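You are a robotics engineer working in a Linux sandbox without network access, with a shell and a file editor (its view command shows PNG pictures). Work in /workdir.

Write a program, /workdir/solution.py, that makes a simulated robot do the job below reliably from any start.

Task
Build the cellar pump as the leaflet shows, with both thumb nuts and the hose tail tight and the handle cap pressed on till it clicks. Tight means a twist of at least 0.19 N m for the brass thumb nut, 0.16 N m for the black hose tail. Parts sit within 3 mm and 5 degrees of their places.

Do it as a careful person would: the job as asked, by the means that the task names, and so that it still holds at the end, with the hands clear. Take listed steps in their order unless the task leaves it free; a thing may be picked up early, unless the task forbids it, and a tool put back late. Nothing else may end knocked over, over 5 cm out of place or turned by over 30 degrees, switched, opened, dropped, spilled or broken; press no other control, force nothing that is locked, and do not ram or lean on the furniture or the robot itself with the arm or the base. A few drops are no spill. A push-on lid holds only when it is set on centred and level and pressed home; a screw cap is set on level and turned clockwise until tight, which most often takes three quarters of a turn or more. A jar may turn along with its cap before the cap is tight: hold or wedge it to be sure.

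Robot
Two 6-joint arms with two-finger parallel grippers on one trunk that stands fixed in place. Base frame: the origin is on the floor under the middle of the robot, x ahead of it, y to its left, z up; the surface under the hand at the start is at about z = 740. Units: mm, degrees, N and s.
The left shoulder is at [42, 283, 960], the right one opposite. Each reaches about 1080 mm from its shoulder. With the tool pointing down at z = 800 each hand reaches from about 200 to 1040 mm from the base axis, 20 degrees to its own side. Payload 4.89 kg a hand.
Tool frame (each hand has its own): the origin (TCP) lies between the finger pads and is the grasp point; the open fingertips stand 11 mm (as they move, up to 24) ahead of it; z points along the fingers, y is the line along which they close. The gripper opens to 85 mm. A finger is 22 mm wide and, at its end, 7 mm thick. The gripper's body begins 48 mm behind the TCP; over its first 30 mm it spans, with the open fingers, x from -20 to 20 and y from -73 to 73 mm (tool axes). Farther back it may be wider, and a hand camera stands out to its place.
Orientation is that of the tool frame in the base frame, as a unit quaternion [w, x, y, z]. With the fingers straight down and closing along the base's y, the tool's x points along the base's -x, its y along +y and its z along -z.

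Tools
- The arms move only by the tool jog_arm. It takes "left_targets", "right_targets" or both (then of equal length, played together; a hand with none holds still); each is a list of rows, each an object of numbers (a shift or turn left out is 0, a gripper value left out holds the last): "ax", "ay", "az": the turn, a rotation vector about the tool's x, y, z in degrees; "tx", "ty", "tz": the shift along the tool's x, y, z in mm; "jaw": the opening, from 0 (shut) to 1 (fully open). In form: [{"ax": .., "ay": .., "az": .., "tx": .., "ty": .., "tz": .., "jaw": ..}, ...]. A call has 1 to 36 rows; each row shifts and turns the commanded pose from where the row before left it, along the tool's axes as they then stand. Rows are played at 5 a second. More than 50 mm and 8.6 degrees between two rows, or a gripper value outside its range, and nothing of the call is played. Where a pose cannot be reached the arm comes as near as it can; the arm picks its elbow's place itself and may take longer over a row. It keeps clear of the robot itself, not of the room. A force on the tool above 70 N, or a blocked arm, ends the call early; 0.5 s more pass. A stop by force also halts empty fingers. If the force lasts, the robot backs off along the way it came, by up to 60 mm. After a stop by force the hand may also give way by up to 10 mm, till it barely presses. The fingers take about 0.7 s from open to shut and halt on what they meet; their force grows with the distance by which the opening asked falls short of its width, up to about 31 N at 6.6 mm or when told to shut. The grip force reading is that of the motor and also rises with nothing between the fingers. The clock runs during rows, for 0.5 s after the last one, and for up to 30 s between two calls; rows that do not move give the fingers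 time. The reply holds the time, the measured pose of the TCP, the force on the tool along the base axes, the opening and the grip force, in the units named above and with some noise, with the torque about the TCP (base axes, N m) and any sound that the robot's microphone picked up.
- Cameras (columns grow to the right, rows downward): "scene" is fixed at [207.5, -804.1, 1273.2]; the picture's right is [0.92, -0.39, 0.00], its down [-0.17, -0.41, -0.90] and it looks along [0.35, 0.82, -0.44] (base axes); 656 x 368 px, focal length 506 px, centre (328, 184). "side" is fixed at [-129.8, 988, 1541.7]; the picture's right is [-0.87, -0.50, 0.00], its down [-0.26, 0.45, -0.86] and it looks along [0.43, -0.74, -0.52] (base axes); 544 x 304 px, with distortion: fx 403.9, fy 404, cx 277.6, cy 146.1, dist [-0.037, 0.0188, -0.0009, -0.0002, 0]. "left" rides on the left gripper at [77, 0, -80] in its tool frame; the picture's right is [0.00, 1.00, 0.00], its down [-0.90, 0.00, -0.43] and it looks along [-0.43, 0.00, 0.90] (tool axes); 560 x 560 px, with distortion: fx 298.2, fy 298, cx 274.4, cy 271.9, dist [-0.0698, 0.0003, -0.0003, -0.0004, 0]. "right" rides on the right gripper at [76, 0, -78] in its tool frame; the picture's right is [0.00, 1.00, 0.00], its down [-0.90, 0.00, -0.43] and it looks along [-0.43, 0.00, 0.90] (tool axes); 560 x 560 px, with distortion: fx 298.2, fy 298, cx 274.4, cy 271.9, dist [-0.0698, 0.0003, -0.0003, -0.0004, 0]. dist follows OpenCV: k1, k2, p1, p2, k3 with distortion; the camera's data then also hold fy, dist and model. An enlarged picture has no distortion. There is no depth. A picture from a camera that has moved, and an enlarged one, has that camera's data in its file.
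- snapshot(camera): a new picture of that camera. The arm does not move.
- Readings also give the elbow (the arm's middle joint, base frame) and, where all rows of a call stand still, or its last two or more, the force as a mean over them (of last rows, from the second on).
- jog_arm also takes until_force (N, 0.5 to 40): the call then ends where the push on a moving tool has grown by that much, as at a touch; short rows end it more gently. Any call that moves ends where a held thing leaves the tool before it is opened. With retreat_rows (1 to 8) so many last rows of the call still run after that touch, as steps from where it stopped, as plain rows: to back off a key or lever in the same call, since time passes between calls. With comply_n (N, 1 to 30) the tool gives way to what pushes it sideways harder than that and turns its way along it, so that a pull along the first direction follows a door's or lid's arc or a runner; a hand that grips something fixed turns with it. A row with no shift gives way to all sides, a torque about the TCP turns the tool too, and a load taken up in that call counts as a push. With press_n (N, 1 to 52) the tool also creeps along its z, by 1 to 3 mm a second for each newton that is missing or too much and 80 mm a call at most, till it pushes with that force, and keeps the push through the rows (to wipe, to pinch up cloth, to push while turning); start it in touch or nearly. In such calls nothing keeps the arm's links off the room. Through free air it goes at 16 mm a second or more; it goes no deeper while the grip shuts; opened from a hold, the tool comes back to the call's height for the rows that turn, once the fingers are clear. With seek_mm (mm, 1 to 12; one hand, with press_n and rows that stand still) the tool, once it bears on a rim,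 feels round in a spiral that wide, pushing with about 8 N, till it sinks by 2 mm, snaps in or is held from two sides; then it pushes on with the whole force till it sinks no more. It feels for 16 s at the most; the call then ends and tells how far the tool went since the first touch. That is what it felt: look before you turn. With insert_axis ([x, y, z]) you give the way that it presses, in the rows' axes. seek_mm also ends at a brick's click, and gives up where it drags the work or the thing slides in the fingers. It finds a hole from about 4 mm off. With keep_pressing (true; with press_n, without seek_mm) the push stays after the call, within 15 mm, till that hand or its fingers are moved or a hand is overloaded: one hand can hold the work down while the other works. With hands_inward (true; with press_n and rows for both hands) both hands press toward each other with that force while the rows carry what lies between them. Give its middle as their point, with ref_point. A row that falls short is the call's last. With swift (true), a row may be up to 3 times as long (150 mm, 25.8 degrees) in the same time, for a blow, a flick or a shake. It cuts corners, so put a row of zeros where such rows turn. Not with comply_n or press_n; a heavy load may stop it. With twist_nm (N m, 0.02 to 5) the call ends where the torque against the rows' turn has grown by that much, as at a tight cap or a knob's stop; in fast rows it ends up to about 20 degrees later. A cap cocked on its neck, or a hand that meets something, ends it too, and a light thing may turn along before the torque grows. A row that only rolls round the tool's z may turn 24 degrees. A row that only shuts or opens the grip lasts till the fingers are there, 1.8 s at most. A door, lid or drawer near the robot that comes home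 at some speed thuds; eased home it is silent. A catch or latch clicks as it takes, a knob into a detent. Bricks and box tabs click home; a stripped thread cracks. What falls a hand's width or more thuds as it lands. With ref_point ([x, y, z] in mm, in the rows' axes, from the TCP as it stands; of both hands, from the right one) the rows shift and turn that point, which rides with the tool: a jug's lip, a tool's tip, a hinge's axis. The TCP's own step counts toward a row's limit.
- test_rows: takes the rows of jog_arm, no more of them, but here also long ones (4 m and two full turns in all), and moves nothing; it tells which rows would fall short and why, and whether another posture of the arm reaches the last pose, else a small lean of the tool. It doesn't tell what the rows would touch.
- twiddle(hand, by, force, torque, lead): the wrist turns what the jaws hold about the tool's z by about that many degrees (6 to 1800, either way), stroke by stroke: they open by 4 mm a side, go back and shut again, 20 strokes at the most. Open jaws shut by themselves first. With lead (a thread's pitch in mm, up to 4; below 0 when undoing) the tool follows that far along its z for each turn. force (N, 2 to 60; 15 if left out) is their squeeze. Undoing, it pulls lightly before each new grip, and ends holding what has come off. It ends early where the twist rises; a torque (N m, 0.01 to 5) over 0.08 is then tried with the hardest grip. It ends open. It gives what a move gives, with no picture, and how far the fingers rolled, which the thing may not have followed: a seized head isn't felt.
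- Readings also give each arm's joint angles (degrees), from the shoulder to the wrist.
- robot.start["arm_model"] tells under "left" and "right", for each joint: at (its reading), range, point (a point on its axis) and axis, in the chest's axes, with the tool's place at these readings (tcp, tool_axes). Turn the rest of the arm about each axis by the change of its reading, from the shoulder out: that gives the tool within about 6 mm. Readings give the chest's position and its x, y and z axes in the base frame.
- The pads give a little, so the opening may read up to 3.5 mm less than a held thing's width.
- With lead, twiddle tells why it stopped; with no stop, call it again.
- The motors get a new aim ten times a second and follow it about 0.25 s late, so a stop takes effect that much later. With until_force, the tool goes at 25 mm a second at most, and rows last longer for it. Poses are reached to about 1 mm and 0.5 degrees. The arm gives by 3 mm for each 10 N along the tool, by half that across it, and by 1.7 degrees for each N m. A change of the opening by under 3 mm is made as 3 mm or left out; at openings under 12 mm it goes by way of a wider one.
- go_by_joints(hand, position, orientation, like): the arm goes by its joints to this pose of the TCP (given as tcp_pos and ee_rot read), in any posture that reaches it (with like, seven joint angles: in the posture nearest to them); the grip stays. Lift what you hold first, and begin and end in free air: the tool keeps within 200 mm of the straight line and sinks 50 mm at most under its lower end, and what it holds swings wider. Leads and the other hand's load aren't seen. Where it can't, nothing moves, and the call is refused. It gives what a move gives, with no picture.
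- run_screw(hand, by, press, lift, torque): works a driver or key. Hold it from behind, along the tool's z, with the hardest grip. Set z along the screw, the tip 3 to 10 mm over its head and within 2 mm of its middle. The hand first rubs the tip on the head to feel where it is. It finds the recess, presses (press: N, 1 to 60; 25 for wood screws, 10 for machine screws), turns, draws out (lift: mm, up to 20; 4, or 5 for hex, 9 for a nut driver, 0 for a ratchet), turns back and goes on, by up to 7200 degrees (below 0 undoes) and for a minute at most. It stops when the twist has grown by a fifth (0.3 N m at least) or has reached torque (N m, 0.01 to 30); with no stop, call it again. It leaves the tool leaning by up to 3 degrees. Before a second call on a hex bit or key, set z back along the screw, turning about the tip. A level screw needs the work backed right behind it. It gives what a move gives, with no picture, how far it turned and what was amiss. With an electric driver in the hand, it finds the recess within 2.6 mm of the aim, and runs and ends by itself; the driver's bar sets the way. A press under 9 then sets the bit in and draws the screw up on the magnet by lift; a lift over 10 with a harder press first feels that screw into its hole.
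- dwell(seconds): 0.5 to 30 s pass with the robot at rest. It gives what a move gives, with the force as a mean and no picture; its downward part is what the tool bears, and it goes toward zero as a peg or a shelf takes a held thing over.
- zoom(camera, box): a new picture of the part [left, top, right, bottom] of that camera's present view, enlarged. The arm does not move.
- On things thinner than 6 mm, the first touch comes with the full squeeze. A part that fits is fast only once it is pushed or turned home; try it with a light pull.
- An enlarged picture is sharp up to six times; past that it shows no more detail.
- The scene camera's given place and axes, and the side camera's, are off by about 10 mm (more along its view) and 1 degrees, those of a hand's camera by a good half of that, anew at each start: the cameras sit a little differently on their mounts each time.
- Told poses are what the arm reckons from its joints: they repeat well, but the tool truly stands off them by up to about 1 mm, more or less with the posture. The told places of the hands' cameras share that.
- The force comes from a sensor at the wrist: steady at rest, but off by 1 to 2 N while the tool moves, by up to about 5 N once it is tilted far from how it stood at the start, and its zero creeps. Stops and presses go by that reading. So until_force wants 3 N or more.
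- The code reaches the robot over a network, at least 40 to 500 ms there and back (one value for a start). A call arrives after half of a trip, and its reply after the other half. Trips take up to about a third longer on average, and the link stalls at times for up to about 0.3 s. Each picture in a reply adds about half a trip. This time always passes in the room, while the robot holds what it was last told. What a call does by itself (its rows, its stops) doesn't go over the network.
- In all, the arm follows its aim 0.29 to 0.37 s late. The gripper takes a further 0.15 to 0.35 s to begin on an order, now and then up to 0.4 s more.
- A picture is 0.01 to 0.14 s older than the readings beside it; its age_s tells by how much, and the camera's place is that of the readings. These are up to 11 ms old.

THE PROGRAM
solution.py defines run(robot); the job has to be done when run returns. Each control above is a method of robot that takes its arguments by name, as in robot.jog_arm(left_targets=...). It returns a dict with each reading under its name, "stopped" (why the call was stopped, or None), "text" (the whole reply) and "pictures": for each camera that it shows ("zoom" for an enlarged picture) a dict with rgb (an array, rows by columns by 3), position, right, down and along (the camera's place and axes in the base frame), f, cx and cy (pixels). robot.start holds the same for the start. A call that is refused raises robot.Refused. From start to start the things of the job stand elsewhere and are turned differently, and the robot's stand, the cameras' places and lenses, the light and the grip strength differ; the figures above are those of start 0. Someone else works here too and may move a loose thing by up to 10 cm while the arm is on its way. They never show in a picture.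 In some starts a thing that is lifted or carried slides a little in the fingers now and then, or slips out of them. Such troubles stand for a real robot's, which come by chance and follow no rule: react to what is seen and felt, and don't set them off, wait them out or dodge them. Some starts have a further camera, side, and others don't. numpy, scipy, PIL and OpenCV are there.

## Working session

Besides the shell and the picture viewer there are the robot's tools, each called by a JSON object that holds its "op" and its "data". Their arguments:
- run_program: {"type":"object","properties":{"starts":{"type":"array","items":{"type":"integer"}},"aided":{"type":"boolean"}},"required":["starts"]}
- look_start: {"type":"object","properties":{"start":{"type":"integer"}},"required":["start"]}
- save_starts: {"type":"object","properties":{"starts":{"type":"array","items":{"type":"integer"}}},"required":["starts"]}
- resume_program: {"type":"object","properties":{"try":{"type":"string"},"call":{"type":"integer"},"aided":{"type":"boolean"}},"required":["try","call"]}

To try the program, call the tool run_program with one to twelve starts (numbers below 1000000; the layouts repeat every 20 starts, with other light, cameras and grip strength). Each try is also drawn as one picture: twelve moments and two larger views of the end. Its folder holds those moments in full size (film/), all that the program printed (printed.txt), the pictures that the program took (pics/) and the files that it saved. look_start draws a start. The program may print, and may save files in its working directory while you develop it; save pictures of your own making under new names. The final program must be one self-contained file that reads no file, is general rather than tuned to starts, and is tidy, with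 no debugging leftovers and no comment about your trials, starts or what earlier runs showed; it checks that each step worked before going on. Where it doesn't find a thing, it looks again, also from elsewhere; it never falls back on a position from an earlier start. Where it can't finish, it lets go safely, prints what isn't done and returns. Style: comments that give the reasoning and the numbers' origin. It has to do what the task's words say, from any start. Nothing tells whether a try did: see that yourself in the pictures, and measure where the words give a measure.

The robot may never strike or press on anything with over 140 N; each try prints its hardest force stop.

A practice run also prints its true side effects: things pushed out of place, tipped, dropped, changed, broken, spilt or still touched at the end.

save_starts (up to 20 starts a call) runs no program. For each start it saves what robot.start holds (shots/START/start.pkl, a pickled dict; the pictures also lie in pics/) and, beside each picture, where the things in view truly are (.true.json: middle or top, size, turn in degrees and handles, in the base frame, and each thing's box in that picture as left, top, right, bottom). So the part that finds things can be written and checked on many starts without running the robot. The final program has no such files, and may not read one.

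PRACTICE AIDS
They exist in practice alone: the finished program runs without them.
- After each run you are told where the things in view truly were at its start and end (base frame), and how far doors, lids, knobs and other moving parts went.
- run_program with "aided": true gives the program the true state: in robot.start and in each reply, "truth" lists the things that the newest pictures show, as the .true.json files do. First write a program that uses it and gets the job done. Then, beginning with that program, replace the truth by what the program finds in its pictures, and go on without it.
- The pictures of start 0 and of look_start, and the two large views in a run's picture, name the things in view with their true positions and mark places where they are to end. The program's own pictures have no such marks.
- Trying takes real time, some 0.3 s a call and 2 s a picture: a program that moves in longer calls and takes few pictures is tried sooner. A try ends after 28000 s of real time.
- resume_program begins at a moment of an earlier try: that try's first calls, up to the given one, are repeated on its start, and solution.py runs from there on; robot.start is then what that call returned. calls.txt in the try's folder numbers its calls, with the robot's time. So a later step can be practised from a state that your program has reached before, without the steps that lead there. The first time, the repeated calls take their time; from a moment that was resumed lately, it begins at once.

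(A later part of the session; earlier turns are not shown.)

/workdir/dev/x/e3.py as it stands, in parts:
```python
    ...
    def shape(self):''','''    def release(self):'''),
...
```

{"op": "run_program", "data": {"starts": [115,116,117,118,119,120,121,122,123,124,125,126]}}

```text
start 115: the program ran to its end; ended at 1013 s after 401 calls; force stops 0; side effects: none; picture: runs/042_start115/film.png
truly, at the start (base frame, mm): slotted strainer ring middle [644.0, 153.0, 762.0], turned 162.0 degrees; yellow pump casing middle [755.0, 276.0, 774.0], turned 171.0 degrees; white ceramic shaft middle [595.0, -195.0, 785.0], turned -90.0 degrees; red impeller middle [686.0, -232.0, 773.0], turned 101.0 degrees; blue sealing ring middle [793.0, 105.0, 765.0], turned -90.0 degrees; pump motor middle [829.0, -373.0, 796.0], turned -48.0 degrees; green valve poppet middle [510.0, -296.0, 754.0], turned 23.0 degrees; brass thumb nut middle [813.0, -88.0, 760.0], turned 164.0 degrees; brass thumb nut middle [838.0, -230.0, 760.0], turned 159.0 degrees; black hose tail middle [554.0, -368.0, 769.0], turned -26.0 degrees; yellow handle cap middle [795.0, -160.0, 774.0], turned -90.0 degrees; pump foot middle [660.0, -45.0, 791.0], turned -90.0 degrees; pump work board middle [700.0, -45.0, 759.0], turned -90.0 degrees
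truly, at the end (base frame, mm): slotted strainer ring middle [659.0, -44.0, 772.0], turned 132.0 degrees; yellow pump casing middle [636.0, -45.0, 804.0], turned -91.0 degrees; white ceramic shaft middle [659.0, -45.0, 799.0], turned -91.0 degrees; red impeller middle [659.0, -45.0, 807.0], turned 101.0 degrees; blue sealing ring middle [658.0, -46.0, 805.0], turned 178.0 degrees; pump motor middle [660.0, -45.0, 853.0], turned -91.0 degrees; green valve poppet middle [591.0, -45.0, 828.0], turned 23.0 degrees; brass thumb nut middle [660.0, 21.0, 823.0], turned 47.0 degrees; brass thumb nut middle [658.0, -111.0, 823.0], turned -48.0 degrees; black hose tail middle [591.0, -44.0, 842.0], turned 167.0 degrees; yellow handle cap middle [660.0, -45.0, 911.0], turned -91.0 degrees
With the sealing ring: the fingers missed the sealing ring.
The pump is built.

start 116: the program ran to its end; ended at 884 s after 358 calls; force stops 0; side effects: none; picture: runs/042_start116/film.png
truly, at the start (base frame, mm): slotted strainer ring middle [582.0, 120.0, 760.0], turned -161.0 degrees; yellow pump casing middle [715.0, 241.0, 774.0], turned 74.0 degrees; white ceramic shaft middle [645.0, -195.0, 785.0], turned -90.0 degrees; red impeller middle [790.0, -234.0, 773.0], turned 84.0 degrees; blue sealing ring middle [843.0, 105.0, 765.0], turned -90.0 degrees; pump motor middle [833.0, -344.0, 796.0], turned 147.0 degrees; green valve poppet middle [609.0, -311.0, 766.0], turned -25.0 degrees; brass thumb nut middle [802.0, 31.0, 760.0], turned 6.0 degrees; brass thumb nut middle [802.0, -136.0, 760.0], turned -71.0 degrees; black hose tail middle [691.0, -388.0, 769.0], turned 163.0 degrees; yellow handle cap middle [872.0, -220.0, 774.0], turned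 -115.0 degrees; pump foot middle [710.0, -45.0, 791.0], turned -90.0 degrees; pump work board middle [750.0, -45.0, 759.0], turned -90.0 degrees
truly, at the end (base frame, mm): slotted strainer ring middle [709.0, -45.0, 772.0], turned -102.0 degrees; yellow pump casing middle [685.0, -45.0, 804.0], turned -90.0 degrees; white ceramic shaft middle [709.0, -45.0, 799.0], turned -90.0 degrees; red impeller middle [709.0, -46.0, 807.0], turned 82.0 degrees; blue sealing ring middle [709.0, -46.0, 805.0], turned 1.0 degrees; pump motor middle [709.0, -45.0, 853.0], turned 90.0 degrees; green valve poppet middle [640.0, -45.0, 828.0], turned -25.0 degrees; brass thumb nut middle [709.0, 21.0, 823.0], turned -47.0 degrees; brass thumb nut middle [709.0, -111.0, 823.0], turned 85.0 degrees; black hose tail middle [641.0, -45.0, 842.0], turned -151.0 degrees; yellow handle cap middle [709.0, -45.0, 911.0], turned 90.0 degrees
With the motor: an arm was stopped: stopped in row 6 (right hand): the held thing left the tool; the commanded pose is now the measured one.
With the thumb nut: an arm was stopped: stopped in row 7 (left hand): the held thing left the tool; the commanded pose is now the measured one.
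The pump is built.

start 117: the program ran to its end; ended at 990 s after 367 calls; force stops 0; side effects: none; picture: runs/042_start117/film.png
truly, at the start (base frame, mm): slotted strainer ring middle [574.0, 157.0, 762.0], turned -55.0 degrees; yellow pump casing middle [699.0, 284.0, 774.0], turned 7.0 degrees; white ceramic shaft middle [595.0, -195.0, 785.0], turned -90.0 degrees; red impeller middle [715.0, -209.0, 773.0], turned 44.0 degrees; blue sealing ring middle [793.0, 105.0, 765.0], turned -90.0 degrees; pump motor middle [681.0, -380.0, 796.0], turned 26.0 degrees; green valve poppet middle [645.0, -279.0, 766.0], turned 109.0 degrees; brass thumb nut middle [806.0, 166.0, 760.0], turned -130.0 degrees; brass thumb nut middle [771.0, 13.0, 760.0], turned -19.0 degrees; black hose tail middle [528.0, -251.0, 764.0], turned 146.0 degrees; yellow handle cap middle [832.0, -78.0, 774.0], turned 3.0 degrees; pump foot middle [660.0, -45.0, 791.0], turned -90.0 degrees; pump work board middle [700.0, -45.0, 759.0], turned -90.0 degrees
truly, at the end (base frame, mm): slotted strainer ring middle [659.0, -45.0, 772.0], turned -28.0 degrees; yellow pump casing middle [636.0, -44.0, 804.0], turned -90.0 degrees; white ceramic shaft middle [659.0, -44.0, 799.0], turned -89.0 degrees; red impeller middle [659.0, -44.0, 807.0], turned 44.0 degrees; blue sealing ring middle [659.0, -44.0, 805.0], turned -90.0 degrees; pump motor middle [659.0, -44.0, 853.0], turned 90.0 degrees; green valve poppet middle [592.0, -45.0, 828.0], turned 108.0 degrees; brass thumb nut middle [659.0, -110.0, 823.0], turned -45.0 degrees; brass thumb nut middle [659.0, 22.0, 823.0], turned -135.0 degrees; black hose tail middle [591.0, -45.0, 842.0], turned -129.0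 degrees; yellow handle cap middle [659.0, -44.0, 911.0], turned 91.0 degrees
With the strainer ring: the strainer ring has moved.
With the hose tail: the hose tail is not where it was.
The pump is built.

start 118: the program ran to its end; ended at 920 s after 314 calls; force stops 0; side effects: none; picture: runs/042_start118/film.png
truly, at the start (base frame, mm): slotted strainer ring middle [548.0, 321.0, 762.0], turned -67.0 degrees; yellow pump casing middle [661.0, 445.0, 774.0], turned 172.0 degrees; white ceramic shaft middle [595.0, -45.0, 785.0], turned -90.0 degrees; red impeller middle [680.0, -55.0, 773.0], turned -90.0 degrees; blue sealing ring middle [793.0, 255.0, 765.0], turned -90.0 degrees; pump motor middle [781.0, -238.0, 796.0], turned 14.0 degrees; green valve poppet middle [556.0, -110.0, 766.0], turned 18.0 degrees; brass thumb nut middle [756.0, 77.0, 760.0], turned 131.0 degrees; brass thumb nut middle [845.0, 314.0, 760.0], turned -82.0 degrees; black hose tail middle [556.0, -212.0, 769.0], turned 84.0 degrees; yellow handle cap middle [782.0, -115.0, 774.0], turned 124.0 degrees; pump foot middle [660.0, 105.0, 791.0], turned -90.0 degrees
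truly, at the end (base frame, mm): slotted strainer ring middle [660.0, 105.0, 772.0], turned -97.0 degrees; yellow pump casing middle [636.0, 106.0, 804.0], turned -90.0 degrees; white ceramic shaft middle [660.0, 105.0, 799.0], turned -90.0 degrees; red impeller middle [660.0, 105.0, 807.0], turned -90.0 degrees; blue sealing ring middle [659.0, 106.0, 805.0], turned -90.0 degrees; pump motor middle [660.0, 105.0, 853.0], turned 90.0 degrees; green valve poppet middle [591.0, 106.0, 828.0], turned 18.0 degrees; brass thumb nut middle [660.0, 171.0, 823.0], turned 44.0 degrees; brass thumb nut middle [660.0, 39.0, 823.0], turned 46.0 degrees; black hose tail middle [592.0, 106.0, 842.0], turned -104.0 degrees; yellow handle cap middle [660.0, 105.0, 911.0], turned 90.0 degrees
The pump is built.

start 119: the program ran to its end; ended at 816 s after 348 calls; force stops 0; side effects: none; picture: runs/042_start119/film.png
truly, at the start (base frame, mm): slotted strainer ring middle [598.0, 178.0, 762.0], turned -59.0 degrees; yellow pump casing middle [727.0, 362.0, 773.0], turned -129.0 degrees; white ceramic shaft middle [645.0, -145.0, 785.0], turned -90.0 degrees; red impeller middle [730.0, -155.0, 773.0], turned -90.0 degrees; blue sealing ring middle [843.0, 155.0, 765.0], turned -90.0 degrees; pump motor middle [786.0, -311.0, 796.0], turned 57.0 degrees; green valve poppet middle [546.0, -195.0, 754.0], turned 65.0 degrees; brass thumb nut middle [803.0, 5.0, 760.0], turned 9.0 degrees; brass thumb nut middle [824.0, -191.0, 760.0], turned 156.0 degrees; black hose tail middle [573.0, -305.0, 761.0], turned 68.0 degrees; yellow handle cap middle [828.0, -118.0, 774.0], turned -173.0 degrees; pump foot middle [710.0, 5.0, 791.0], turned -90.0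 degrees; pump work board middle [750.0, 5.0, 759.0], turned -90.0 degrees
truly, at the end (base frame, mm): slotted strainer ring middle [710.0, 5.0, 772.0], turned -29.0 degrees; yellow pump casing middle [686.0, 5.0, 804.0], turned -90.0 degrees; white ceramic shaft middle [709.0, 5.0, 799.0], turned -90.0 degrees; red impeller middle [709.0, 5.0, 807.0], turned -90.0 degrees; blue sealing ring middle [709.0, 5.0, 805.0], turned -90.0 degrees; pump motor middle [709.0, 5.0, 853.0], turned 90.0 degrees; green valve poppet middle [640.0, 6.0, 828.0], turned 52.0 degrees; brass thumb nut middle [709.0, -61.0, 823.0], turned -170.0 degrees; brass thumb nut middle [709.0, 71.0, 823.0], turned 44.0 degrees; black hose tail middle [641.0, 6.0, 842.0], turned 114.0 degrees; yellow handle cap middle [709.0, 5.0, 911.0], turned 89.0 degrees
With the motor: an arm was stopped: stopped in row 6 (right hand): the held thing left the tool; the commanded pose is now the measured one.
The pump is built.

start 120: the program ran to its end; ended at 836 s after 322 calls; force stops 0; side effects: none; picture: runs/042_start120/film.png
truly, at the start (base frame, mm): slotted strainer ring middle [471.0, 187.0, 762.0], turned -179.0 degrees; yellow pump casing middle [634.0, 310.0, 774.0], turned 156.0 degrees; white ceramic shaft middle [495.0, -145.0, 785.0], turned -90.0 degrees; red impeller middle [580.0, -155.0, 773.0], turned -90.0 degrees; blue sealing ring middle [693.0, 155.0, 765.0], turned -90.0 degrees; pump motor middle [737.0, -294.0, 796.0], turned 172.0 degrees; green valve poppet middle [399.0, -223.0, 754.0], turned 175.0 degrees; brass thumb nut middle [662.0, 6.0, 760.0], turned 21.0 degrees; brass thumb nut middle [603.0, -215.0, 760.0], turned 173.0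 degrees; black hose tail middle [489.0, -302.0, 769.0], turned -154.0 degrees; yellow handle cap middle [695.0, -110.0, 774.0], turned -90.0 degrees; pump foot middle [560.0, 5.0, 791.0], turned -90.0 degrees; pump work board middle [600.0, 5.0, 759.0], turned -90.0 degrees; pump leaflet middle [872.0, 5.0, 873.0], turned -90.0 degrees
truly, at the end (base frame, mm): slotted strainer ring middle [559.0, 5.0, 772.0], turned -149.0 degrees; yellow pump casing middle [536.0, 5.0, 804.0], turned -90.0 degrees; white ceramic shaft middle [559.0, 5.0, 799.0], turned -90.0 degrees; red impeller middle [559.0, 5.0, 807.0], turned -85.0 degrees; blue sealing ring middle [560.0, 5.0, 805.0], turned -180.0 degrees; pump motor middle [559.0, 6.0, 853.0], turned 90.0 degrees; green valve poppet middle [491.0, 5.0, 828.0], turned 175.0 degrees; brass thumb nut middle [559.0, -61.0, 823.0], turned -179.0 degrees; brass thumb nut middle [559.0, 71.0, 823.0], turned 90.0 degrees; black hose tail middle [492.0, 5.0, 842.0], turned -98.0 degrees; yellow handle cap middle [559.0, 6.0, 911.0], turned -89.0 degrees
The pump is built.

start 121: the program ran to its end; ended at 919 s after 357 calls; force stops 0; side effects: none; picture: runs/042_start121/film.png
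truly, at the start (base frame, mm): slotted strainer ring middle [456.0, 123.0, 762.0], turned -9.0 degrees; yellow pump casing middle [632.0, 223.0, 774.0], turned 28.0 degrees; white ceramic shaft middle [495.0, -245.0, 785.0], turned -90.0 degrees; red impeller middle [584.0, -298.0, 773.0], turned 30.0 degrees; blue sealing ring middle [693.0, 55.0, 765.0], turned -90.0 degrees; pump motor middle [727.0, -399.0, 796.0], turned 23.0 degrees; green valve poppet middle [491.0, -439.0, 766.0], turned 11.0 degrees; brass thumb nut middle [746.0, -9.0, 760.0], turned -96.0 degrees; brass thumb nut middle [668.0, -37.0, 760.0], turned -17.0 degrees; black hose tail middle [503.0, -367.0, 769.0], turned -77.0 degrees; yellow handle cap middle [724.0, -284.0, 774.0], turned 0.0 degrees; pump foot middle [560.0, -95.0, 791.0], turned -90.0 degrees; pump work board middle [600.0, -95.0, 759.0], turned -90.0 degrees; pump leaflet middle [872.0, -95.0, 873.0], turned -90.0 degrees
truly, at the end (base frame, mm): slotted strainer ring middle [559.0, -95.0, 772.0], turned 20.0 degrees; yellow pump casing middle [536.0, -95.0, 804.0], turned -90.0 degrees; white ceramic shaft middle [559.0, -95.0, 799.0], turned -90.0 degrees; red impeller middle [559.0, -95.0, 807.0], turned 31.0 degrees; blue sealing ring middle [560.0, -95.0, 805.0], turned -90.0 degrees; pump motor middle [559.0, -95.0, 853.0], turned 90.0 degrees; green valve poppet middle [491.0, -94.0, 828.0], turned 12.0 degrees; brass thumb nut middle [559.0, -161.0, 823.0], turned 45.0 degrees; brass thumb nut middle [560.0, -29.0, 823.0], turned -133.0 degrees; black hose tail middle [491.0, -94.0, 842.0], turned -62.0 degrees; yellow handle cap middle [559.0, -95.0, 911.0], turned 89.0 degrees
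The pump is built.

start 122: the program ran to its end; ended at 883 s after 359 calls; force stops 0; side effects: none; picture: runs/042_start122/film.png
truly, at the start (base frame, mm): slotted strainer ring middle [533.0, 219.0, 762.0], turned -26.0 degrees; yellow pump casing middle [567.0, 365.0, 774.0], turned 147.0 degrees; white ceramic shaft middle [495.0, -95.0, 785.0], turned -90.0 degrees; red impeller middle [580.0, -105.0, 773.0], turned -90.0 degrees; blue sealing ring middle [693.0, 205.0, 765.0], turned -90.0 degrees; pump motor middle [687.0, -274.0, 796.0], turned -44.0 degrees; green valve poppet middle [442.0, -229.0, 766.0], turned -31.0 degrees; brass thumb nut middle [720.0, 126.0, 760.0], turned 17.0 degrees; brass thumb nut middle [675.0, 67.0, 760.0], turned 12.0 degrees; black hose tail middle [539.0, -289.0, 767.0], turned -135.0 degrees; yellow handle cap middle [707.0, -13.0, 774.0], turned 63.0 degrees; pump foot middle [560.0, 55.0, 791.0], turned -90.0 degrees; pump work board middle [600.0, 55.0, 759.0], turned -90.0 degrees; pump leaflet middle [872.0, 55.0, 873.0], turned -90.0 degrees
truly, at the end (base frame, mm): slotted strainer ring middle [559.0, 55.0, 772.0], turned 4.0 degrees; yellow pump casing middle [536.0, 55.0, 804.0], turned -91.0 degrees; white ceramic shaft middle [559.0, 55.0, 799.0], turned -123.0 degrees; red impeller middle [560.0, 56.0, 807.0], turned -90.0 degrees; blue sealing ring middle [560.0, 55.0, 805.0], turned -90.0 degrees; pump motor middle [560.0, 55.0, 853.0], turned -90.0 degrees; green valve poppet middle [491.0, 56.0, 828.0], turned -31.0 degrees; brass thumb nut middle [560.0, 121.0, 823.0], turned -91.0 degrees; brass thumb nut middle [559.0, -11.0, 823.0], turned -179.0 degrees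; black hose tail middle [492.0, 56.0, 842.0], turned -84.0 degrees; yellow handle cap middle [560.0, 55.0, 911.0], turned 90.0 degrees
With the strainer ring: the strainer ring has moved.
The pump is built.

start 123: the program ran to its end; ended at 833 s after 337 calls; force stops 0; side effects: none; picture: runs/042_start123/film.png
truly, at the start (base frame, mm): slotted strainer ring middle [558.0, 188.0, 762.0], turned 51.0 degrees; yellow pump casing middle [729.0, 336.0, 774.0], turned 1.0 degrees; white ceramic shaft middle [595.0, -145.0, 785.0], turned -90.0 degrees; red impeller middle [806.0, -199.0, 773.0], turned 83.0 degrees; blue sealing ring middle [793.0, 155.0, 765.0], turned -90.0 degrees; pump motor middle [739.0, -364.0, 794.0], turned -74.0 degrees; green valve poppet middle [553.0, -254.0, 766.0], turned -70.0 degrees; brass thumb nut middle [691.0, 228.0, 760.0], turned 89.0 degrees; brass thumb nut middle [732.0, 138.0, 760.0], turned 172.0 degrees; black hose tail middle [496.0, -134.0, 757.0], turned 154.0 degrees; yellow handle cap middle [795.0, -110.0, 774.0], turned -90.0 degrees; pump foot middle [660.0, 5.0, 791.0], turned -90.0 degrees; pump work board middle [700.0, 5.0, 759.0], turned -90.0 degrees; pump leaflet middle [974.0, -15.0, 873.0], turned -90.0 degrees
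truly, at the end (base frame, mm): slotted strainer ring middle [659.0, 4.0, 772.0], turned 81.0 degrees; yellow pump casing middle [635.0, 5.0, 804.0], turned -90.0 degrees; white ceramic shaft middle [659.0, 5.0, 799.0], turned -90.0 degrees; red impeller middle [659.0, 5.0, 807.0], turned 83.0 degrees; blue sealing ring middle [658.0, 4.0, 805.0], turned -90.0 degrees; pump motor middle [660.0, 5.0, 853.0], turned -90.0 degrees; green valve poppet middle [590.0, 4.0, 828.0], turned -70.0 degrees; brass thumb nut middle [659.0, -61.0, 823.0], turned 178.0 degrees; brass thumb nut middle [659.0, 71.0, 823.0], turned 89.0 degrees; black hose tail middle [590.0, 5.0, 842.0], turned -99.0 degrees; yellow handle cap middle [659.0, 5.0, 911.0], turned -90.0 degrees
The pump is built.

start 124: the program ran to its end; ended at 822 s after 319 calls; force stops 0; side effects: none; picture: runs/042_start124/film.png
truly, at the start (base frame, mm): slotted strainer ring middle [548.0, 177.0, 762.0], turned -96.0 degrees; yellow pump casing middle [754.0, 271.0, 774.0], turned -178.0 degrees; white ceramic shaft middle [595.0, -145.0, 785.0], turned -90.0 degrees; red impeller middle [674.0, -124.0, 773.0], turned 159.0 degrees; blue sealing ring middle [793.0, 155.0, 765.0], turned -90.0 degrees; pump motor middle [830.0, -314.0, 796.0], turned -111.0 degrees; green valve poppet middle [549.0, -205.0, 766.0], turned -156.0 degrees; brass thumb nut middle [831.0, 58.0, 760.0], turned -155.0 degrees; brass thumb nut middle [800.0, -27.0, 760.0], turned -90.0 degrees; black hose tail middle [638.0, -232.0, 769.0], turned -172.0 degrees; yellow handle cap middle [831.0, -141.0, 774.0], turned 95.0 degrees; pump foot middle [660.0, 5.0, 791.0], turned -90.0 degrees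; pump work board middle [700.0, 5.0, 759.0], turned -90.0 degrees
truly, at the end (base frame, mm): slotted strainer ring middle [659.0, 5.0, 772.0], turned -66.0 degrees; yellow pump casing middle [636.0, 4.0, 804.0], turned -90.0 degrees; red impeller middle [658.0, 5.0, 807.0], turned 158.0 degrees; blue sealing ring middle [660.0, 4.0, 805.0], turned -94.0 degrees; pump motor middle [659.0, 4.0, 853.0], turned -91.0 degrees; green valve poppet middle [592.0, 5.0, 828.0], turned -156.0 degrees; brass thumb nut middle [659.0, -61.0, 823.0], turned -120.0 degrees; brass thumb nut middle [660.0, 71.0, 823.0], turned -136.0 degrees; black hose tail middle [591.0, 5.0, 842.0], turned -104.0 degrees; yellow handle cap middle [659.0, 4.0, 911.0], turned 90.0 degrees
The pump is built.

start 125: the program ran to its end; ended at 944 s after 343 calls; force stops 0; side effects: none; picture: runs/042_start125/film.png
truly, at the start (base frame, mm): slotted strainer ring middle [476.0, 212.0, 758.0], turned -47.0 degrees; yellow pump casing middle [627.0, 383.0, 774.0], turned -168.0 degrees; white ceramic shaft middle [545.0, -95.0, 785.0], turned -90.0 degrees; red impeller middle [771.0, 93.0, 773.0], turned 72.0 degrees; blue sealing ring middle [743.0, 205.0, 765.0], turned -90.0 degrees; pump motor middle [642.0, -319.0, 791.0], turned -174.0 degrees; green valve poppet middle [572.0, -130.0, 766.0], turned -169.0 degrees; brass thumb nut middle [741.0, 266.0, 760.0], turned -55.0 degrees; brass thumb nut middle [651.0, 165.0, 760.0], turned -10.0 degrees; black hose tail middle [490.0, -269.0, 763.0], turned -108.0 degrees; yellow handle cap middle [710.0, -168.0, 774.0], turned -17.0 degrees; pump foot middle [610.0, 55.0, 791.0], turned -90.0 degrees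; pump work board middle [650.0, 55.0, 759.0], turned -90.0 degrees
truly, at the end (base frame, mm): slotted strainer ring middle [609.0, 55.0, 772.0], turned -30.0 degrees; yellow pump casing middle [585.0, 54.0, 804.0], turned -90.0 degrees; white ceramic shaft middle [609.0, 55.0, 799.0], turned -90.0 degrees; red impeller middle [609.0, 55.0, 807.0], turned 72.0 degrees; blue sealing ring middle [608.0, 54.0, 805.0], turned -90.0 degrees; pump motor middle [609.0, 55.0, 853.0], turned 90.0 degrees; green valve poppet middle [540.0, 55.0, 828.0], turned -139.0 degrees; brass thumb nut middle [609.0, -11.0, 823.0], turned 135.0 degrees; brass thumb nut middle [609.0, 121.0, 823.0], turned -133.0 degrees; black hose tail middle [541.0, 55.0, 842.0], turned -59.0 degrees; yellow handle cap middle [609.0, 55.0, 911.0], turned -91.0 degrees
The pump is built.

start 126: the program ran to its end; ended at 809 s after 348 calls; force stops 0; side effects: none; picture: runs/042_start126/film.png
truly, at the start (base frame, mm): slotted strainer ring middle [605.0, 161.0, 762.0], turned -118.0 degrees; yellow pump casing middle [781.0, 284.0, 774.0], turned -30.0 degrees; white ceramic shaft middle [645.0, -195.0, 785.0], turned -90.0 degrees; red impeller middle [843.0, -199.0, 773.0], turned -167.0 degrees; blue sealing ring middle [843.0, 105.0, 765.0], turned -90.0 degrees; pump motor middle [837.0, -367.0, 796.0], turned 31.0 degrees; green valve poppet middle [573.0, -243.0, 754.0], turned -177.0 degrees; brass thumb nut middle [865.0, 11.0, 760.0], turned -80.0 degrees; brass thumb nut middle [849.0, -261.0, 760.0], turned -3.0 degrees; black hose tail middle [622.0, -315.0, 769.0], turned 97.0 degrees; yellow handle cap middle [821.0, -113.0, 774.0], turned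 117.0 degrees; pump foot middle [710.0, -45.0, 791.0], turned -90.0 degrees; pump work board middle [750.0, -45.0, 759.0], turned -90.0 degrees
truly, at the end (base frame, mm): slotted strainer ring middle [709.0, -45.0, 772.0], turned -155.0 degrees; yellow pump casing middle [686.0, -45.0, 804.0], turned -90.0 degrees; white ceramic shaft middle [709.0, -45.0, 799.0], turned -91.0 degrees; red impeller middle [709.0, -46.0, 807.0], turned -168.0 degrees; blue sealing ring middle [708.0, -45.0, 805.0], turned 0.0 degrees; pump motor middle [709.0, -45.0, 853.0], turned 90.0 degrees; green valve poppet middle [641.0, -45.0, 828.0], turned -177.0 degrees; brass thumb nut middle [709.0, 21.0, 823.0], turned 179.0 degrees; brass thumb nut middle [709.0, -111.0, 823.0], turned 139.0 degrees; black hose tail middle [641.0, -45.0, 842.0], turned -97.0 degrees; yellow handle cap middle [709.0, -45.0, 911.0], turned 90.0 degrees
With the strainer ring: the strainer ring has moved.
The pump is built.
```

```bash
cd /workdir; md5sum solution.py dev/old/solution_final_b.py; ls runs/042_start124 runs/042_start124/film; ls runs/042_start124/pics | wc -l; cat runs/042_start124/printed.txt; head -5 runs/042_start124/calls.txt; cat dev/tq.sh
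```

```text
5935d886b128f660238b3fe3ec24974f  solution.py
5935d886b128f660238b3fe3ec24974f  dev/old/solution_final_b.py
runs/042_start124:
calls.txt
film
film.png
pics
printed.txt
solution.py

runs/042_start124/film:
00_0s.png
01_27s.png
02_58s.png
03_110s.png
04_145s.png
05_182s.png
06_248s.png
07_311s.png
08_396s.png
09_503s.png
10_666s.png
11_822s.png
188
The pump is built.
1 2.2 s jog_arm
2 2.5 s zoom
3 3.0 s zoom
4 3.4 s zoom
5 3.9 s zoom
#!/bin/bash
# twist readings of a run's screwing steps
for r in "$@"; do echo == $r; grep -E "spun|probe|stroke|closed 2[56]|checkpoint (6|7|8|10)" /workdir/runs/$r/log.txt | awk '/checkpoint 6/{p=1} p' | sed -E 's/\[[^]]*\]//g; s/^#[0-9]+ //' | awk '{ if ($2=="probe") printf "%s ",$4; else if ($2=="spun") {if ($3>0.05) printf "S%s ",$3; else printf "."} else if ($2=="stroke") printf "k%.0f ",$5; else if ($2=="closed") printf "grip %s ",$4; else print "|",$1}'; done
```

View /workdir/runs/042_start124/film.png

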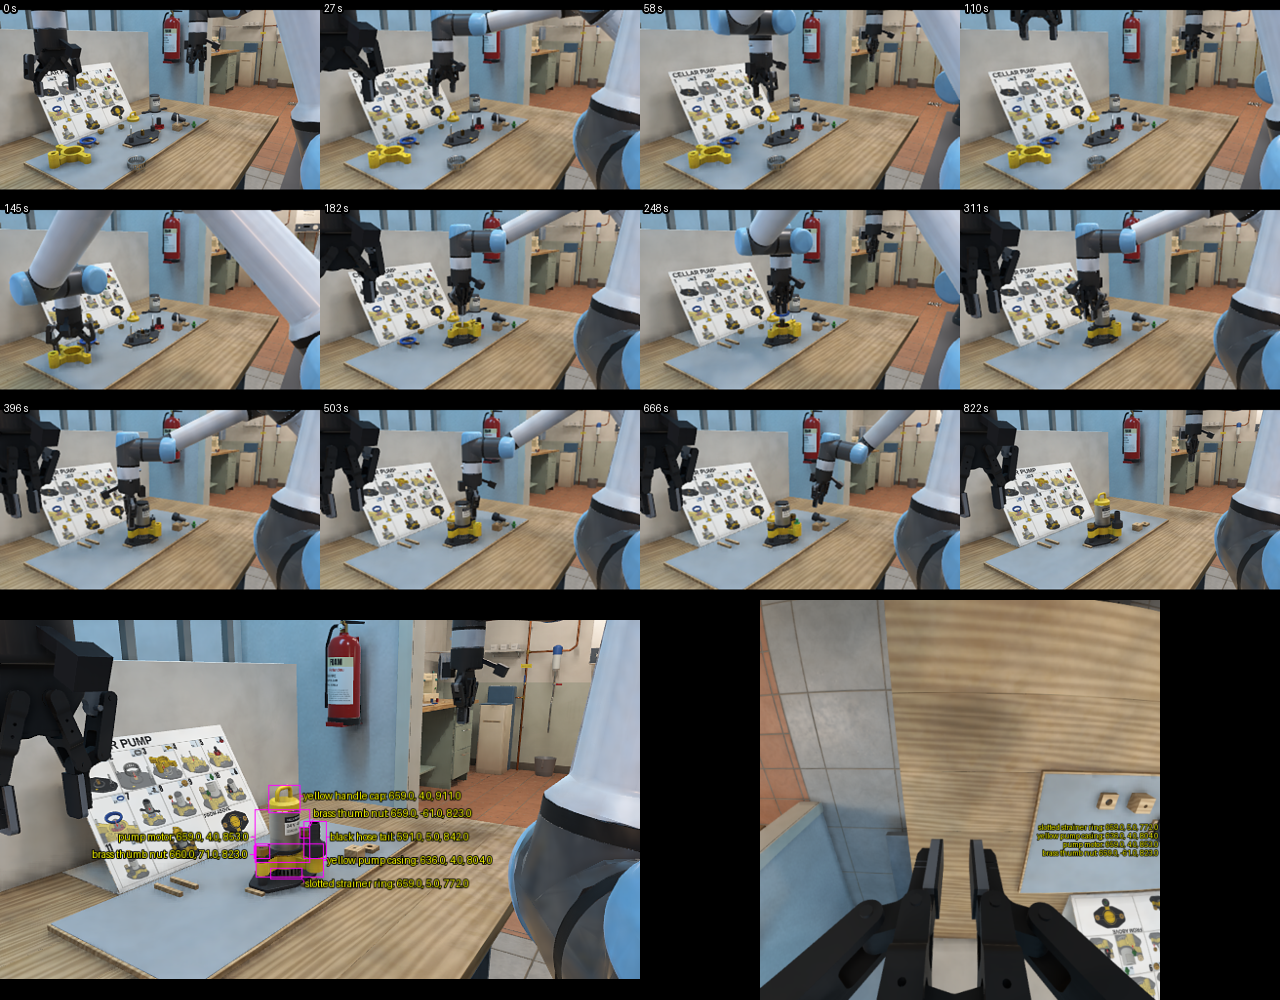

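```bash
cd /workdir; ls runs/042_start124/pics | grep png | tr '\n' ' '; echo; awk '$2>165 && $2<320' runs/042_start124/calls.txt | grep -v jog_arm | tr '\n' ';'; echo; grep -n "class Job" -A3 solution.py | head; sed -n '/^def run/,$p' solution.py
```

```text
000_left.png 000_right.png 000_scene.png 000_side.png 002_zoom.png 003_zoom.png 004_zoom.png 005_zoom.png 009_zoom.png 011_zoom.png 014_zoom.png 017_zoom.png 019_zoom.png 022_zoom.png 032_zoom.png 034_zoom.png 037_zoom.png 039_zoom.png 042_zoom.png 044_zoom.png 053_zoom.png 054_zoom.png 055_zoom.png 056_zoom.png 060_zoom.png 063_zoom.png 067_zoom.png 072_zoom.png 074_zoom.png 077_zoom.png 081_zoom.png 086_zoom.png 090_zoom.png 092_zoom.png 097_zoom.png 098_zoom.png 103_zoom.png 104_zoom.png 107_zoom.png 110_zoom.png 113_zoom.png 118_zoom.png 121_zoom.png 124_zoom.png 132_zoom.png 139_zoom.png 143_zoom.png 145_zoom.png 148_zoom.png 151_zoom.png 156_zoom.png 158_zoom.png 160_zoom.png 165_zoom.png 170_zoom.png 172_zoom.png 183_zoom.png 190_zoom.png 192_zoom.png 194_zoom.png 197_zoom.png 200_zoom.png 203_zoom.png 206_zoom.png 208_zoom.png 212_zoom.png 222_zoom.png 228_zoom.png 232_zoom.png 234_zoom.png 255_zoom.png 258_zoom.png 265_zoom.png 281_zoom.png 284_zoom.png 286_zoom.png 288_zoom.png 291_zoom.png 296_zoom.png 299_zoom.png 301_zoom.png 305_zoom.png 308_zoom.png 310_zoom.png 318_zoom.png 325_zoom.png 327_zoom.png 337_zoom.png 339_zoom.png 351_zoom.png 354_zoom.png 356_zoom.png 359_zoom.png 364_zoom.png 
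70 171.8 s zoom;72 175.8 s zoom;76 185.4 s zoom;77 185.9 s zoom;81 194.4 s zoom;82 194.9 s zoom;85 201.3 s zoom;87 206.2 s zoom;90 212.7 s zoom;94 223.5 s zoom;97 230.7 s zoom;99 236.0 s zoom;106 248.5 s zoom;113 261.5 s zoom;116 268.4 s zoom;118 271.9 s zoom;120 276.5 s zoom;123 284.3 s zoom;127 293.1 s zoom;129 297.3 s zoom;131 301.8 s zoom;135 311.3 s zoom;
1828:class Job(Picker):
1829-    """Builds the pump, step by step."""
1830-
1831-    def align(self, piece, hands):
def run(robot):
    job = Job(robot)
    try:
        job.build()
    except (Trouble, robot.Refused) as trouble:
        print(f'Stopped, as {trouble}.')
    job.leave()
    left = [f'{piece.name} (on, but not felt to be tight)' if piece.fitted else piece.name
            for piece in job.pieces if not piece.done]
    print('Not done: ' + ', '.join(left) + '.' if left else 'The pump is built.')
```

```bash
cd /workdir; python3 - <<'E'
import cv2,numpy as np
ims=[]
for n in (103,104,107,110,113,118,121,124,132,139,143,145):
    im=cv2.imread(f'runs/042_start124/pics/{n:03d}_zoom.png'); s=380/max(im.shape[:2]); im=cv2.resize(im,None,fx=s,fy=s,interpolation=cv2.INTER_AREA)
    c=np.zeros((380,380,3),np.uint8); c[:im.shape[0],:im.shape[1]]=im; cv2.putText(c,str(n),(5,20),0,.7,(0,255,255),2); ims.append(c)
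cv2.imwrite('/tmp/m124.png',np.vstack([np.hstack(ims[i:i+4]) for i in (0,4,8)]))
import glob
ims=[]
for s in range(115,127):
    f=cv2.imread(f'runs/042_start{s}/film.png'); c=cv2.resize(f[620:980,0:640],(480,270),interpolation=cv2.INTER_AREA)
    last=sorted(glob.glob(f'runs/042_start{s}/film/*.png'))[-1]; c=cv2.resize(cv2.imread(last),(480,270),interpolation=cv2.INTER_AREA)
    cv2.putText(c,str(s),(5,20),0,.7,(0,255,255),2); ims.append(c)
cv2.imwrite('/tmp/ends.png',np.vstack([np.hstack(ims[i:i+3]) for i in (0,3,6,9)]))
E
grep -n "class Screw" solution.py; sed -n '/^class Screw/,/^class Picker/p' solution.py | head -190
```

```text
1435:class Screwing:
class Screwing:
    """A hand that turns a piece on its thread, stroke by stroke, as the motor beside it leaves
    the fingers only 40 degrees either way from broadside."""

    STROKE = 77.0  # three swift rows

    def __init__(self, hand, piece, broadside):
        self.hand, self.piece = hand, piece
        self.tip, self.width = piece.wrench
        self.lead = piece.pitch * self.STROKE / 360  # the mm that a stroke takes it down
        self.first = broadside + self.STROKE / 2  # the tool's yaw where a stroke begins
        self.base = piece.rest[:3, 3].copy()  # the middle of its underside, as this arm reckons
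        self.felt = False  # whether the fingers have felt where its axis is
        self.left = None  # the mm of thread that are left
        self.zero = None  # the twist sensor's reading with the fingers open

    def pose(self, share, higher=0.0):
        """The tool's pose at this share of a stroke; it sinks with the thread."""
        height = self.tip + tip_depth(self.width) + higher - share * self.lead
        return tool_at(*self.base + UP * height, yaw=self.first - share * self.STROKE)

    def above(self):
        return self.pose(0.5, self.piece.part.height - self.tip + 25)

    def in_reach(self):
        return all(self.hand.reach(T) is not None for T in (self.pose(0), self.pose(1), self.above()))

    def place(self, base, left):
        """Takes in what a picture shows. Once the fingers have felt the axis, they know it better."""
        self.base, self.left = np.r_[self.base[:2] if self.felt else base[:2], base[2]], left

    def strokes_left(self):
        """How many brisk strokes the thread has room for. The pictures may be out by 1.5 mm, and the
        tail, which binds within 15 degrees, would get 0.8 N m from one too many."""
        return int((self.left - 1.5 * (self.piece.part is TAIL)) / self.lead)

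    def sink(self, share):
        sunk = np.clip(self.left + 0.5, 0, share * self.lead)
        self.base[2] -= sunk
        self.left -= sunk

    def twist(self):
        return self.hand.torque[2] - self.zero

    def come_down(self):
        stopped = self.hand.feel(6, (self.pose(0.5, 20), 8), (self.pose(0.5), 4))
        if stopped and self.hand.tool[2, 3] > self.pose(0.5, 2)[2, 3]:
            raise Trouble(f'the fingers met something on their way to the {self.piece.name}')
        # One reading is good to about 0.015 N m.
        self.zero = np.mean([self.hand.torque[2]] + [self.hand.jog([STILL])[f'{self.hand.side}_ft_torque'][2]
                                                     for _ in range(3)])

    def new_grip(self, start):
        """The rows that open the fingers, swing them back and shut them. A row that does nothing
        but open or shut lasts till they are there, so they never drag the piece back."""
        share = wrap(self.first - posture(start)[5]) / self.STROKE
        back = [self.pose(each) for each in np.linspace(share, 0, 4 if share < 1.002 else 5)[1:]]
        return [opening(self.width + 6), *self.hand.rows_through(back, start), opening(0)]

    def play(self, rows):
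        """Plays rows that end with the piece held, and shifts the axis toward where the fingers
        feel no push from the side."""
        reply = self.hand.jog(rows + [STILL], swift=True)
        if reply['stopped']:
            raise Trouble(f"the {self.piece.name} could not be turned: {reply['stopped']}")
        if not self.hand.holds(self.width):
            raise Trouble(f'the {self.piece.name} is not between the fingers')
        across = self.hand.tool[:3, 1]
        self.base += across * (self.hand.force @ across) * GIVE[1] * 0.6
        self.felt = True

    def spin(self, strokes):
        """Brisk strokes, three to a call. Tells whether the piece resists at the end of them."""
        for first in range(0, strokes, 3):
            rows, at = [], self.hand.aim
            for _ in range(min(3, strokes - first)):
                turning = [self.pose(share) for share in (1 / 3, 2 / 3, 1)]
                rows += self.new_grip(at) + self.hand.rows_through(turning, self.pose(0))
                self.sink(1)
                at = turning[-1]
            self.play(rows)
            if self.twist() > self.piece.twist:
                break
        return self.twist() > 0.06

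    def stroke(self, twist):
        """One slow stroke from a new grip; tells whether it was stopped by a twist of so many N m."""
        hand = self.hand
        self.play(self.new_grip(hand.aim) + [STILL])
        rows = hand.rows_through([self.pose(share) for share in np.arange(1, 13) / 12])
        stopped = hand.jog(rows + [STILL], twist_nm=float(max(0.08, twist - self.twist())))['stopped']
        self.sink(wrap(self.first - posture(hand.tool)[5]) / self.STROKE)
        return bool(stopped) and 'torque' in stopped

    def probe(self, enough):
        """The most twist that the piece is felt to stand, as a mean of two readings, up to about `enough`
        N m. From a new grip the hand turns on by a few degrees at a time, over one of the twelve
        corners, on which the fingers hold best. It does not pause, as they creep under load."""
        self.play(self.new_grip(self.hand.aim) + [STILL])
        turned = most = 0
        while turned < 45 and most <= enough:
            before = self.twist()
            turned += 2 if before > 0.12 else 4
            self.hand.jog(self.hand.rows_through([self.pose(turned / self.STROKE)]))
            most = max(most, (before + self.twist()) / 2)
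        return most

    def tighten(self, gentle):
        """Turns on till the twist is more than that asked by four times the sensor's noise, or just
        clear of it where weak fingers have long given no more. Tells whether it got so far."""
        tight, bound = self.piece.twist, 0
        for count in range(24 if gentle else 12):  # for 5 mm of thread or more
            # Slipping fingers may end a brisk stroke between two corners, where they feel nothing.
            binds = self.stroke(tight) if gentle else (self.spin(3) or count > 2)
            if binds:
                enough = tight + (0.06 if bound < 2 else 0.025)
                most = self.twist() if self.twist() > tight + 0.06 else self.probe(enough)
                bound += most > 0.12
                if most > enough or bound == 6:
                    return most > enough
        raise Trouble(f'the {self.piece.name} turns without binding')

    def let_go(self):
        self.hand.jaws(self.width + 8, self.pose(0.5), self.above())


# ------------------------------------------------------------------ picking up

# Held more than the first of these many degrees off its axis, a piece is set down and taken anew;
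# more than the second, it is passed to the other hand.
ASLANT, ACROSS = 20, 50


class Picker(Finder):
```

View /tmp/m124.png

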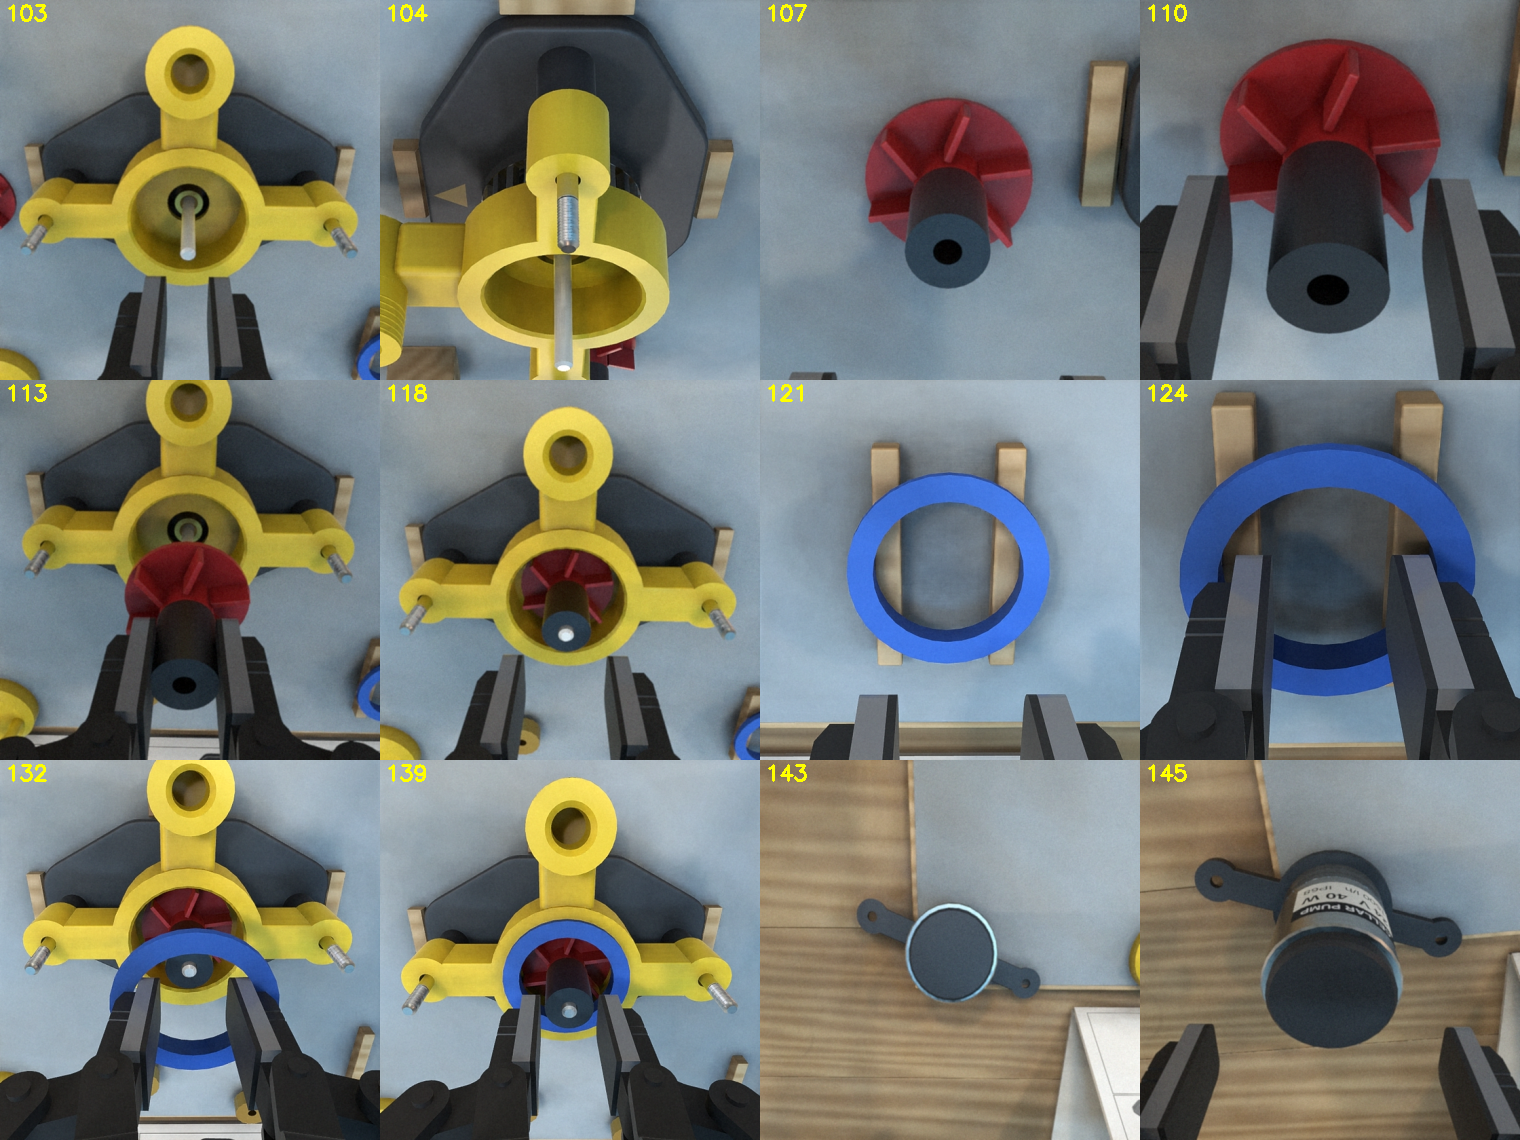

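View /tmp/ends.png

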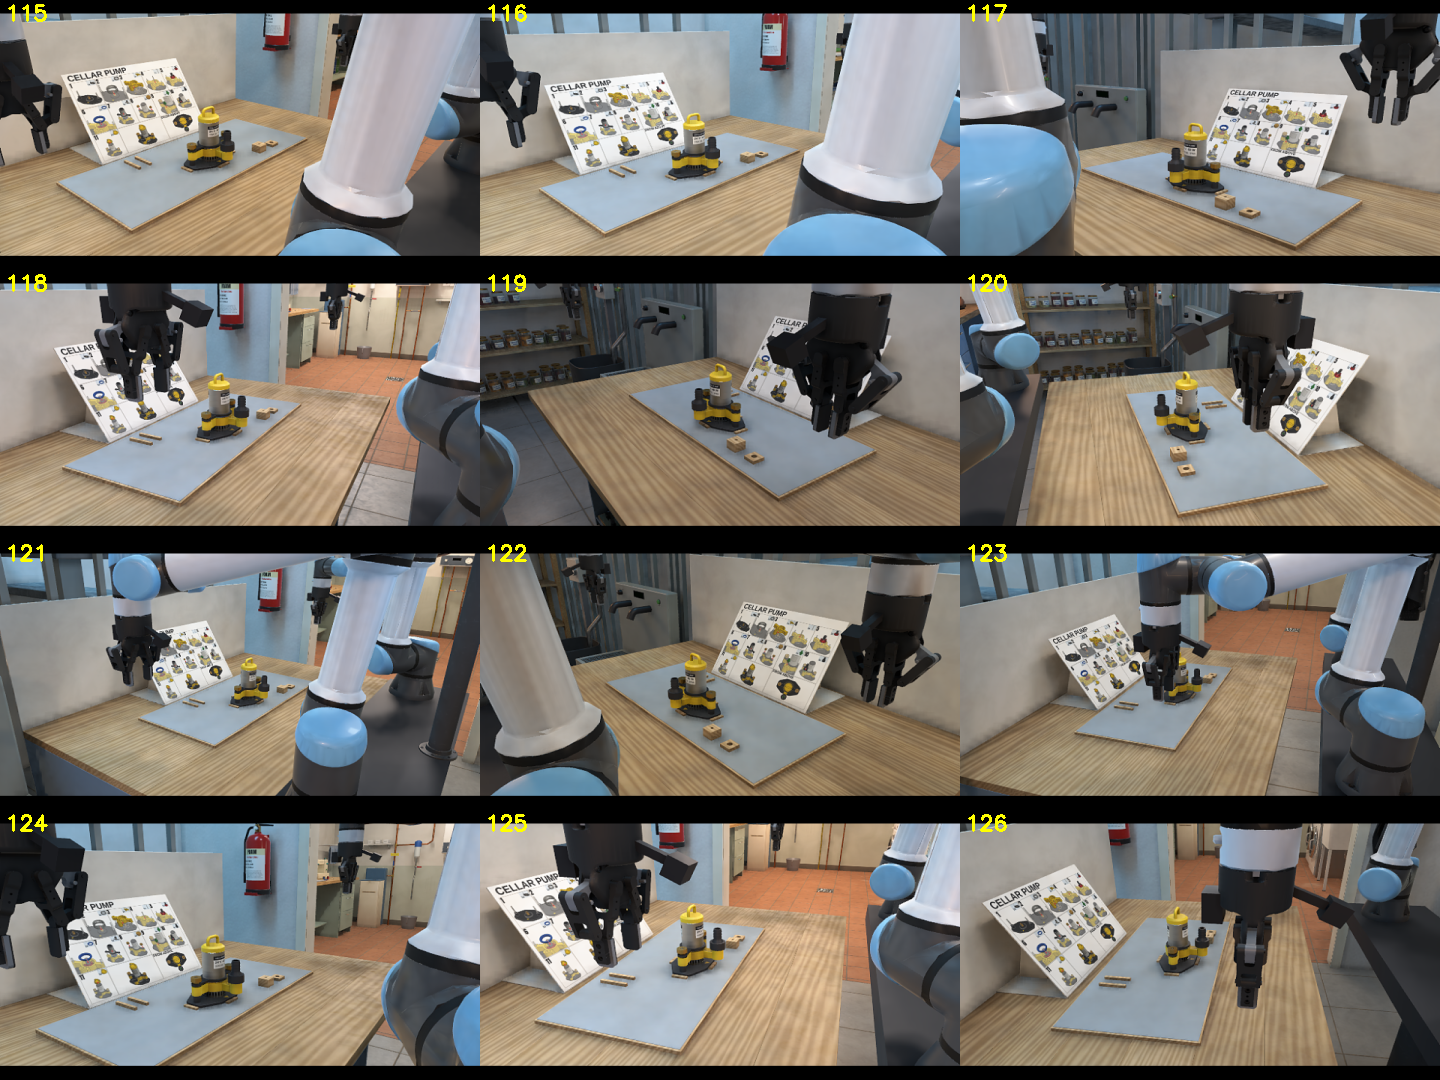

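```bash
cd /workdir; grep -n -i "click" solution.py; grep -n "\.done = \|\.done=" solution.py; sed -n '/def press_cap\|def press_on\|def click/,/^    def [a-z_]*(self.*:$/p' solution.py | head -50
```

```text
713:        self.clicked = False  # whether a click was heard while this hand moved
798:        self.clicked |= any(sound in str(reply.get('heard')) for sound in ('snap', 'click'))
1003:    def clicked(self):
1004:        return any(hand.clicked for hand in self.hands)
1768:            if norm((T - self.foot @ piece.seat)[:2, 3]) < 14 and (piece.part is not CAP or self.clicked()):
1897:        """Presses the cap on, harder each time, till it clicks. The fingertips bear on its dome."""
1899:            if self.clicked():
1903:        raise Trouble(f'the {piece.name} does not click')
1912:                hand.clicked = False
942:        self.fitted = self.done = False  # whether it is on the pump, and its step finished
2004:        piece.done = self.screw_on(piece, last) if piece.twist else True
    def clicked(self):
        return any(hand.clicked for hand in self.hands)

    def standing(self, skip=()):
```

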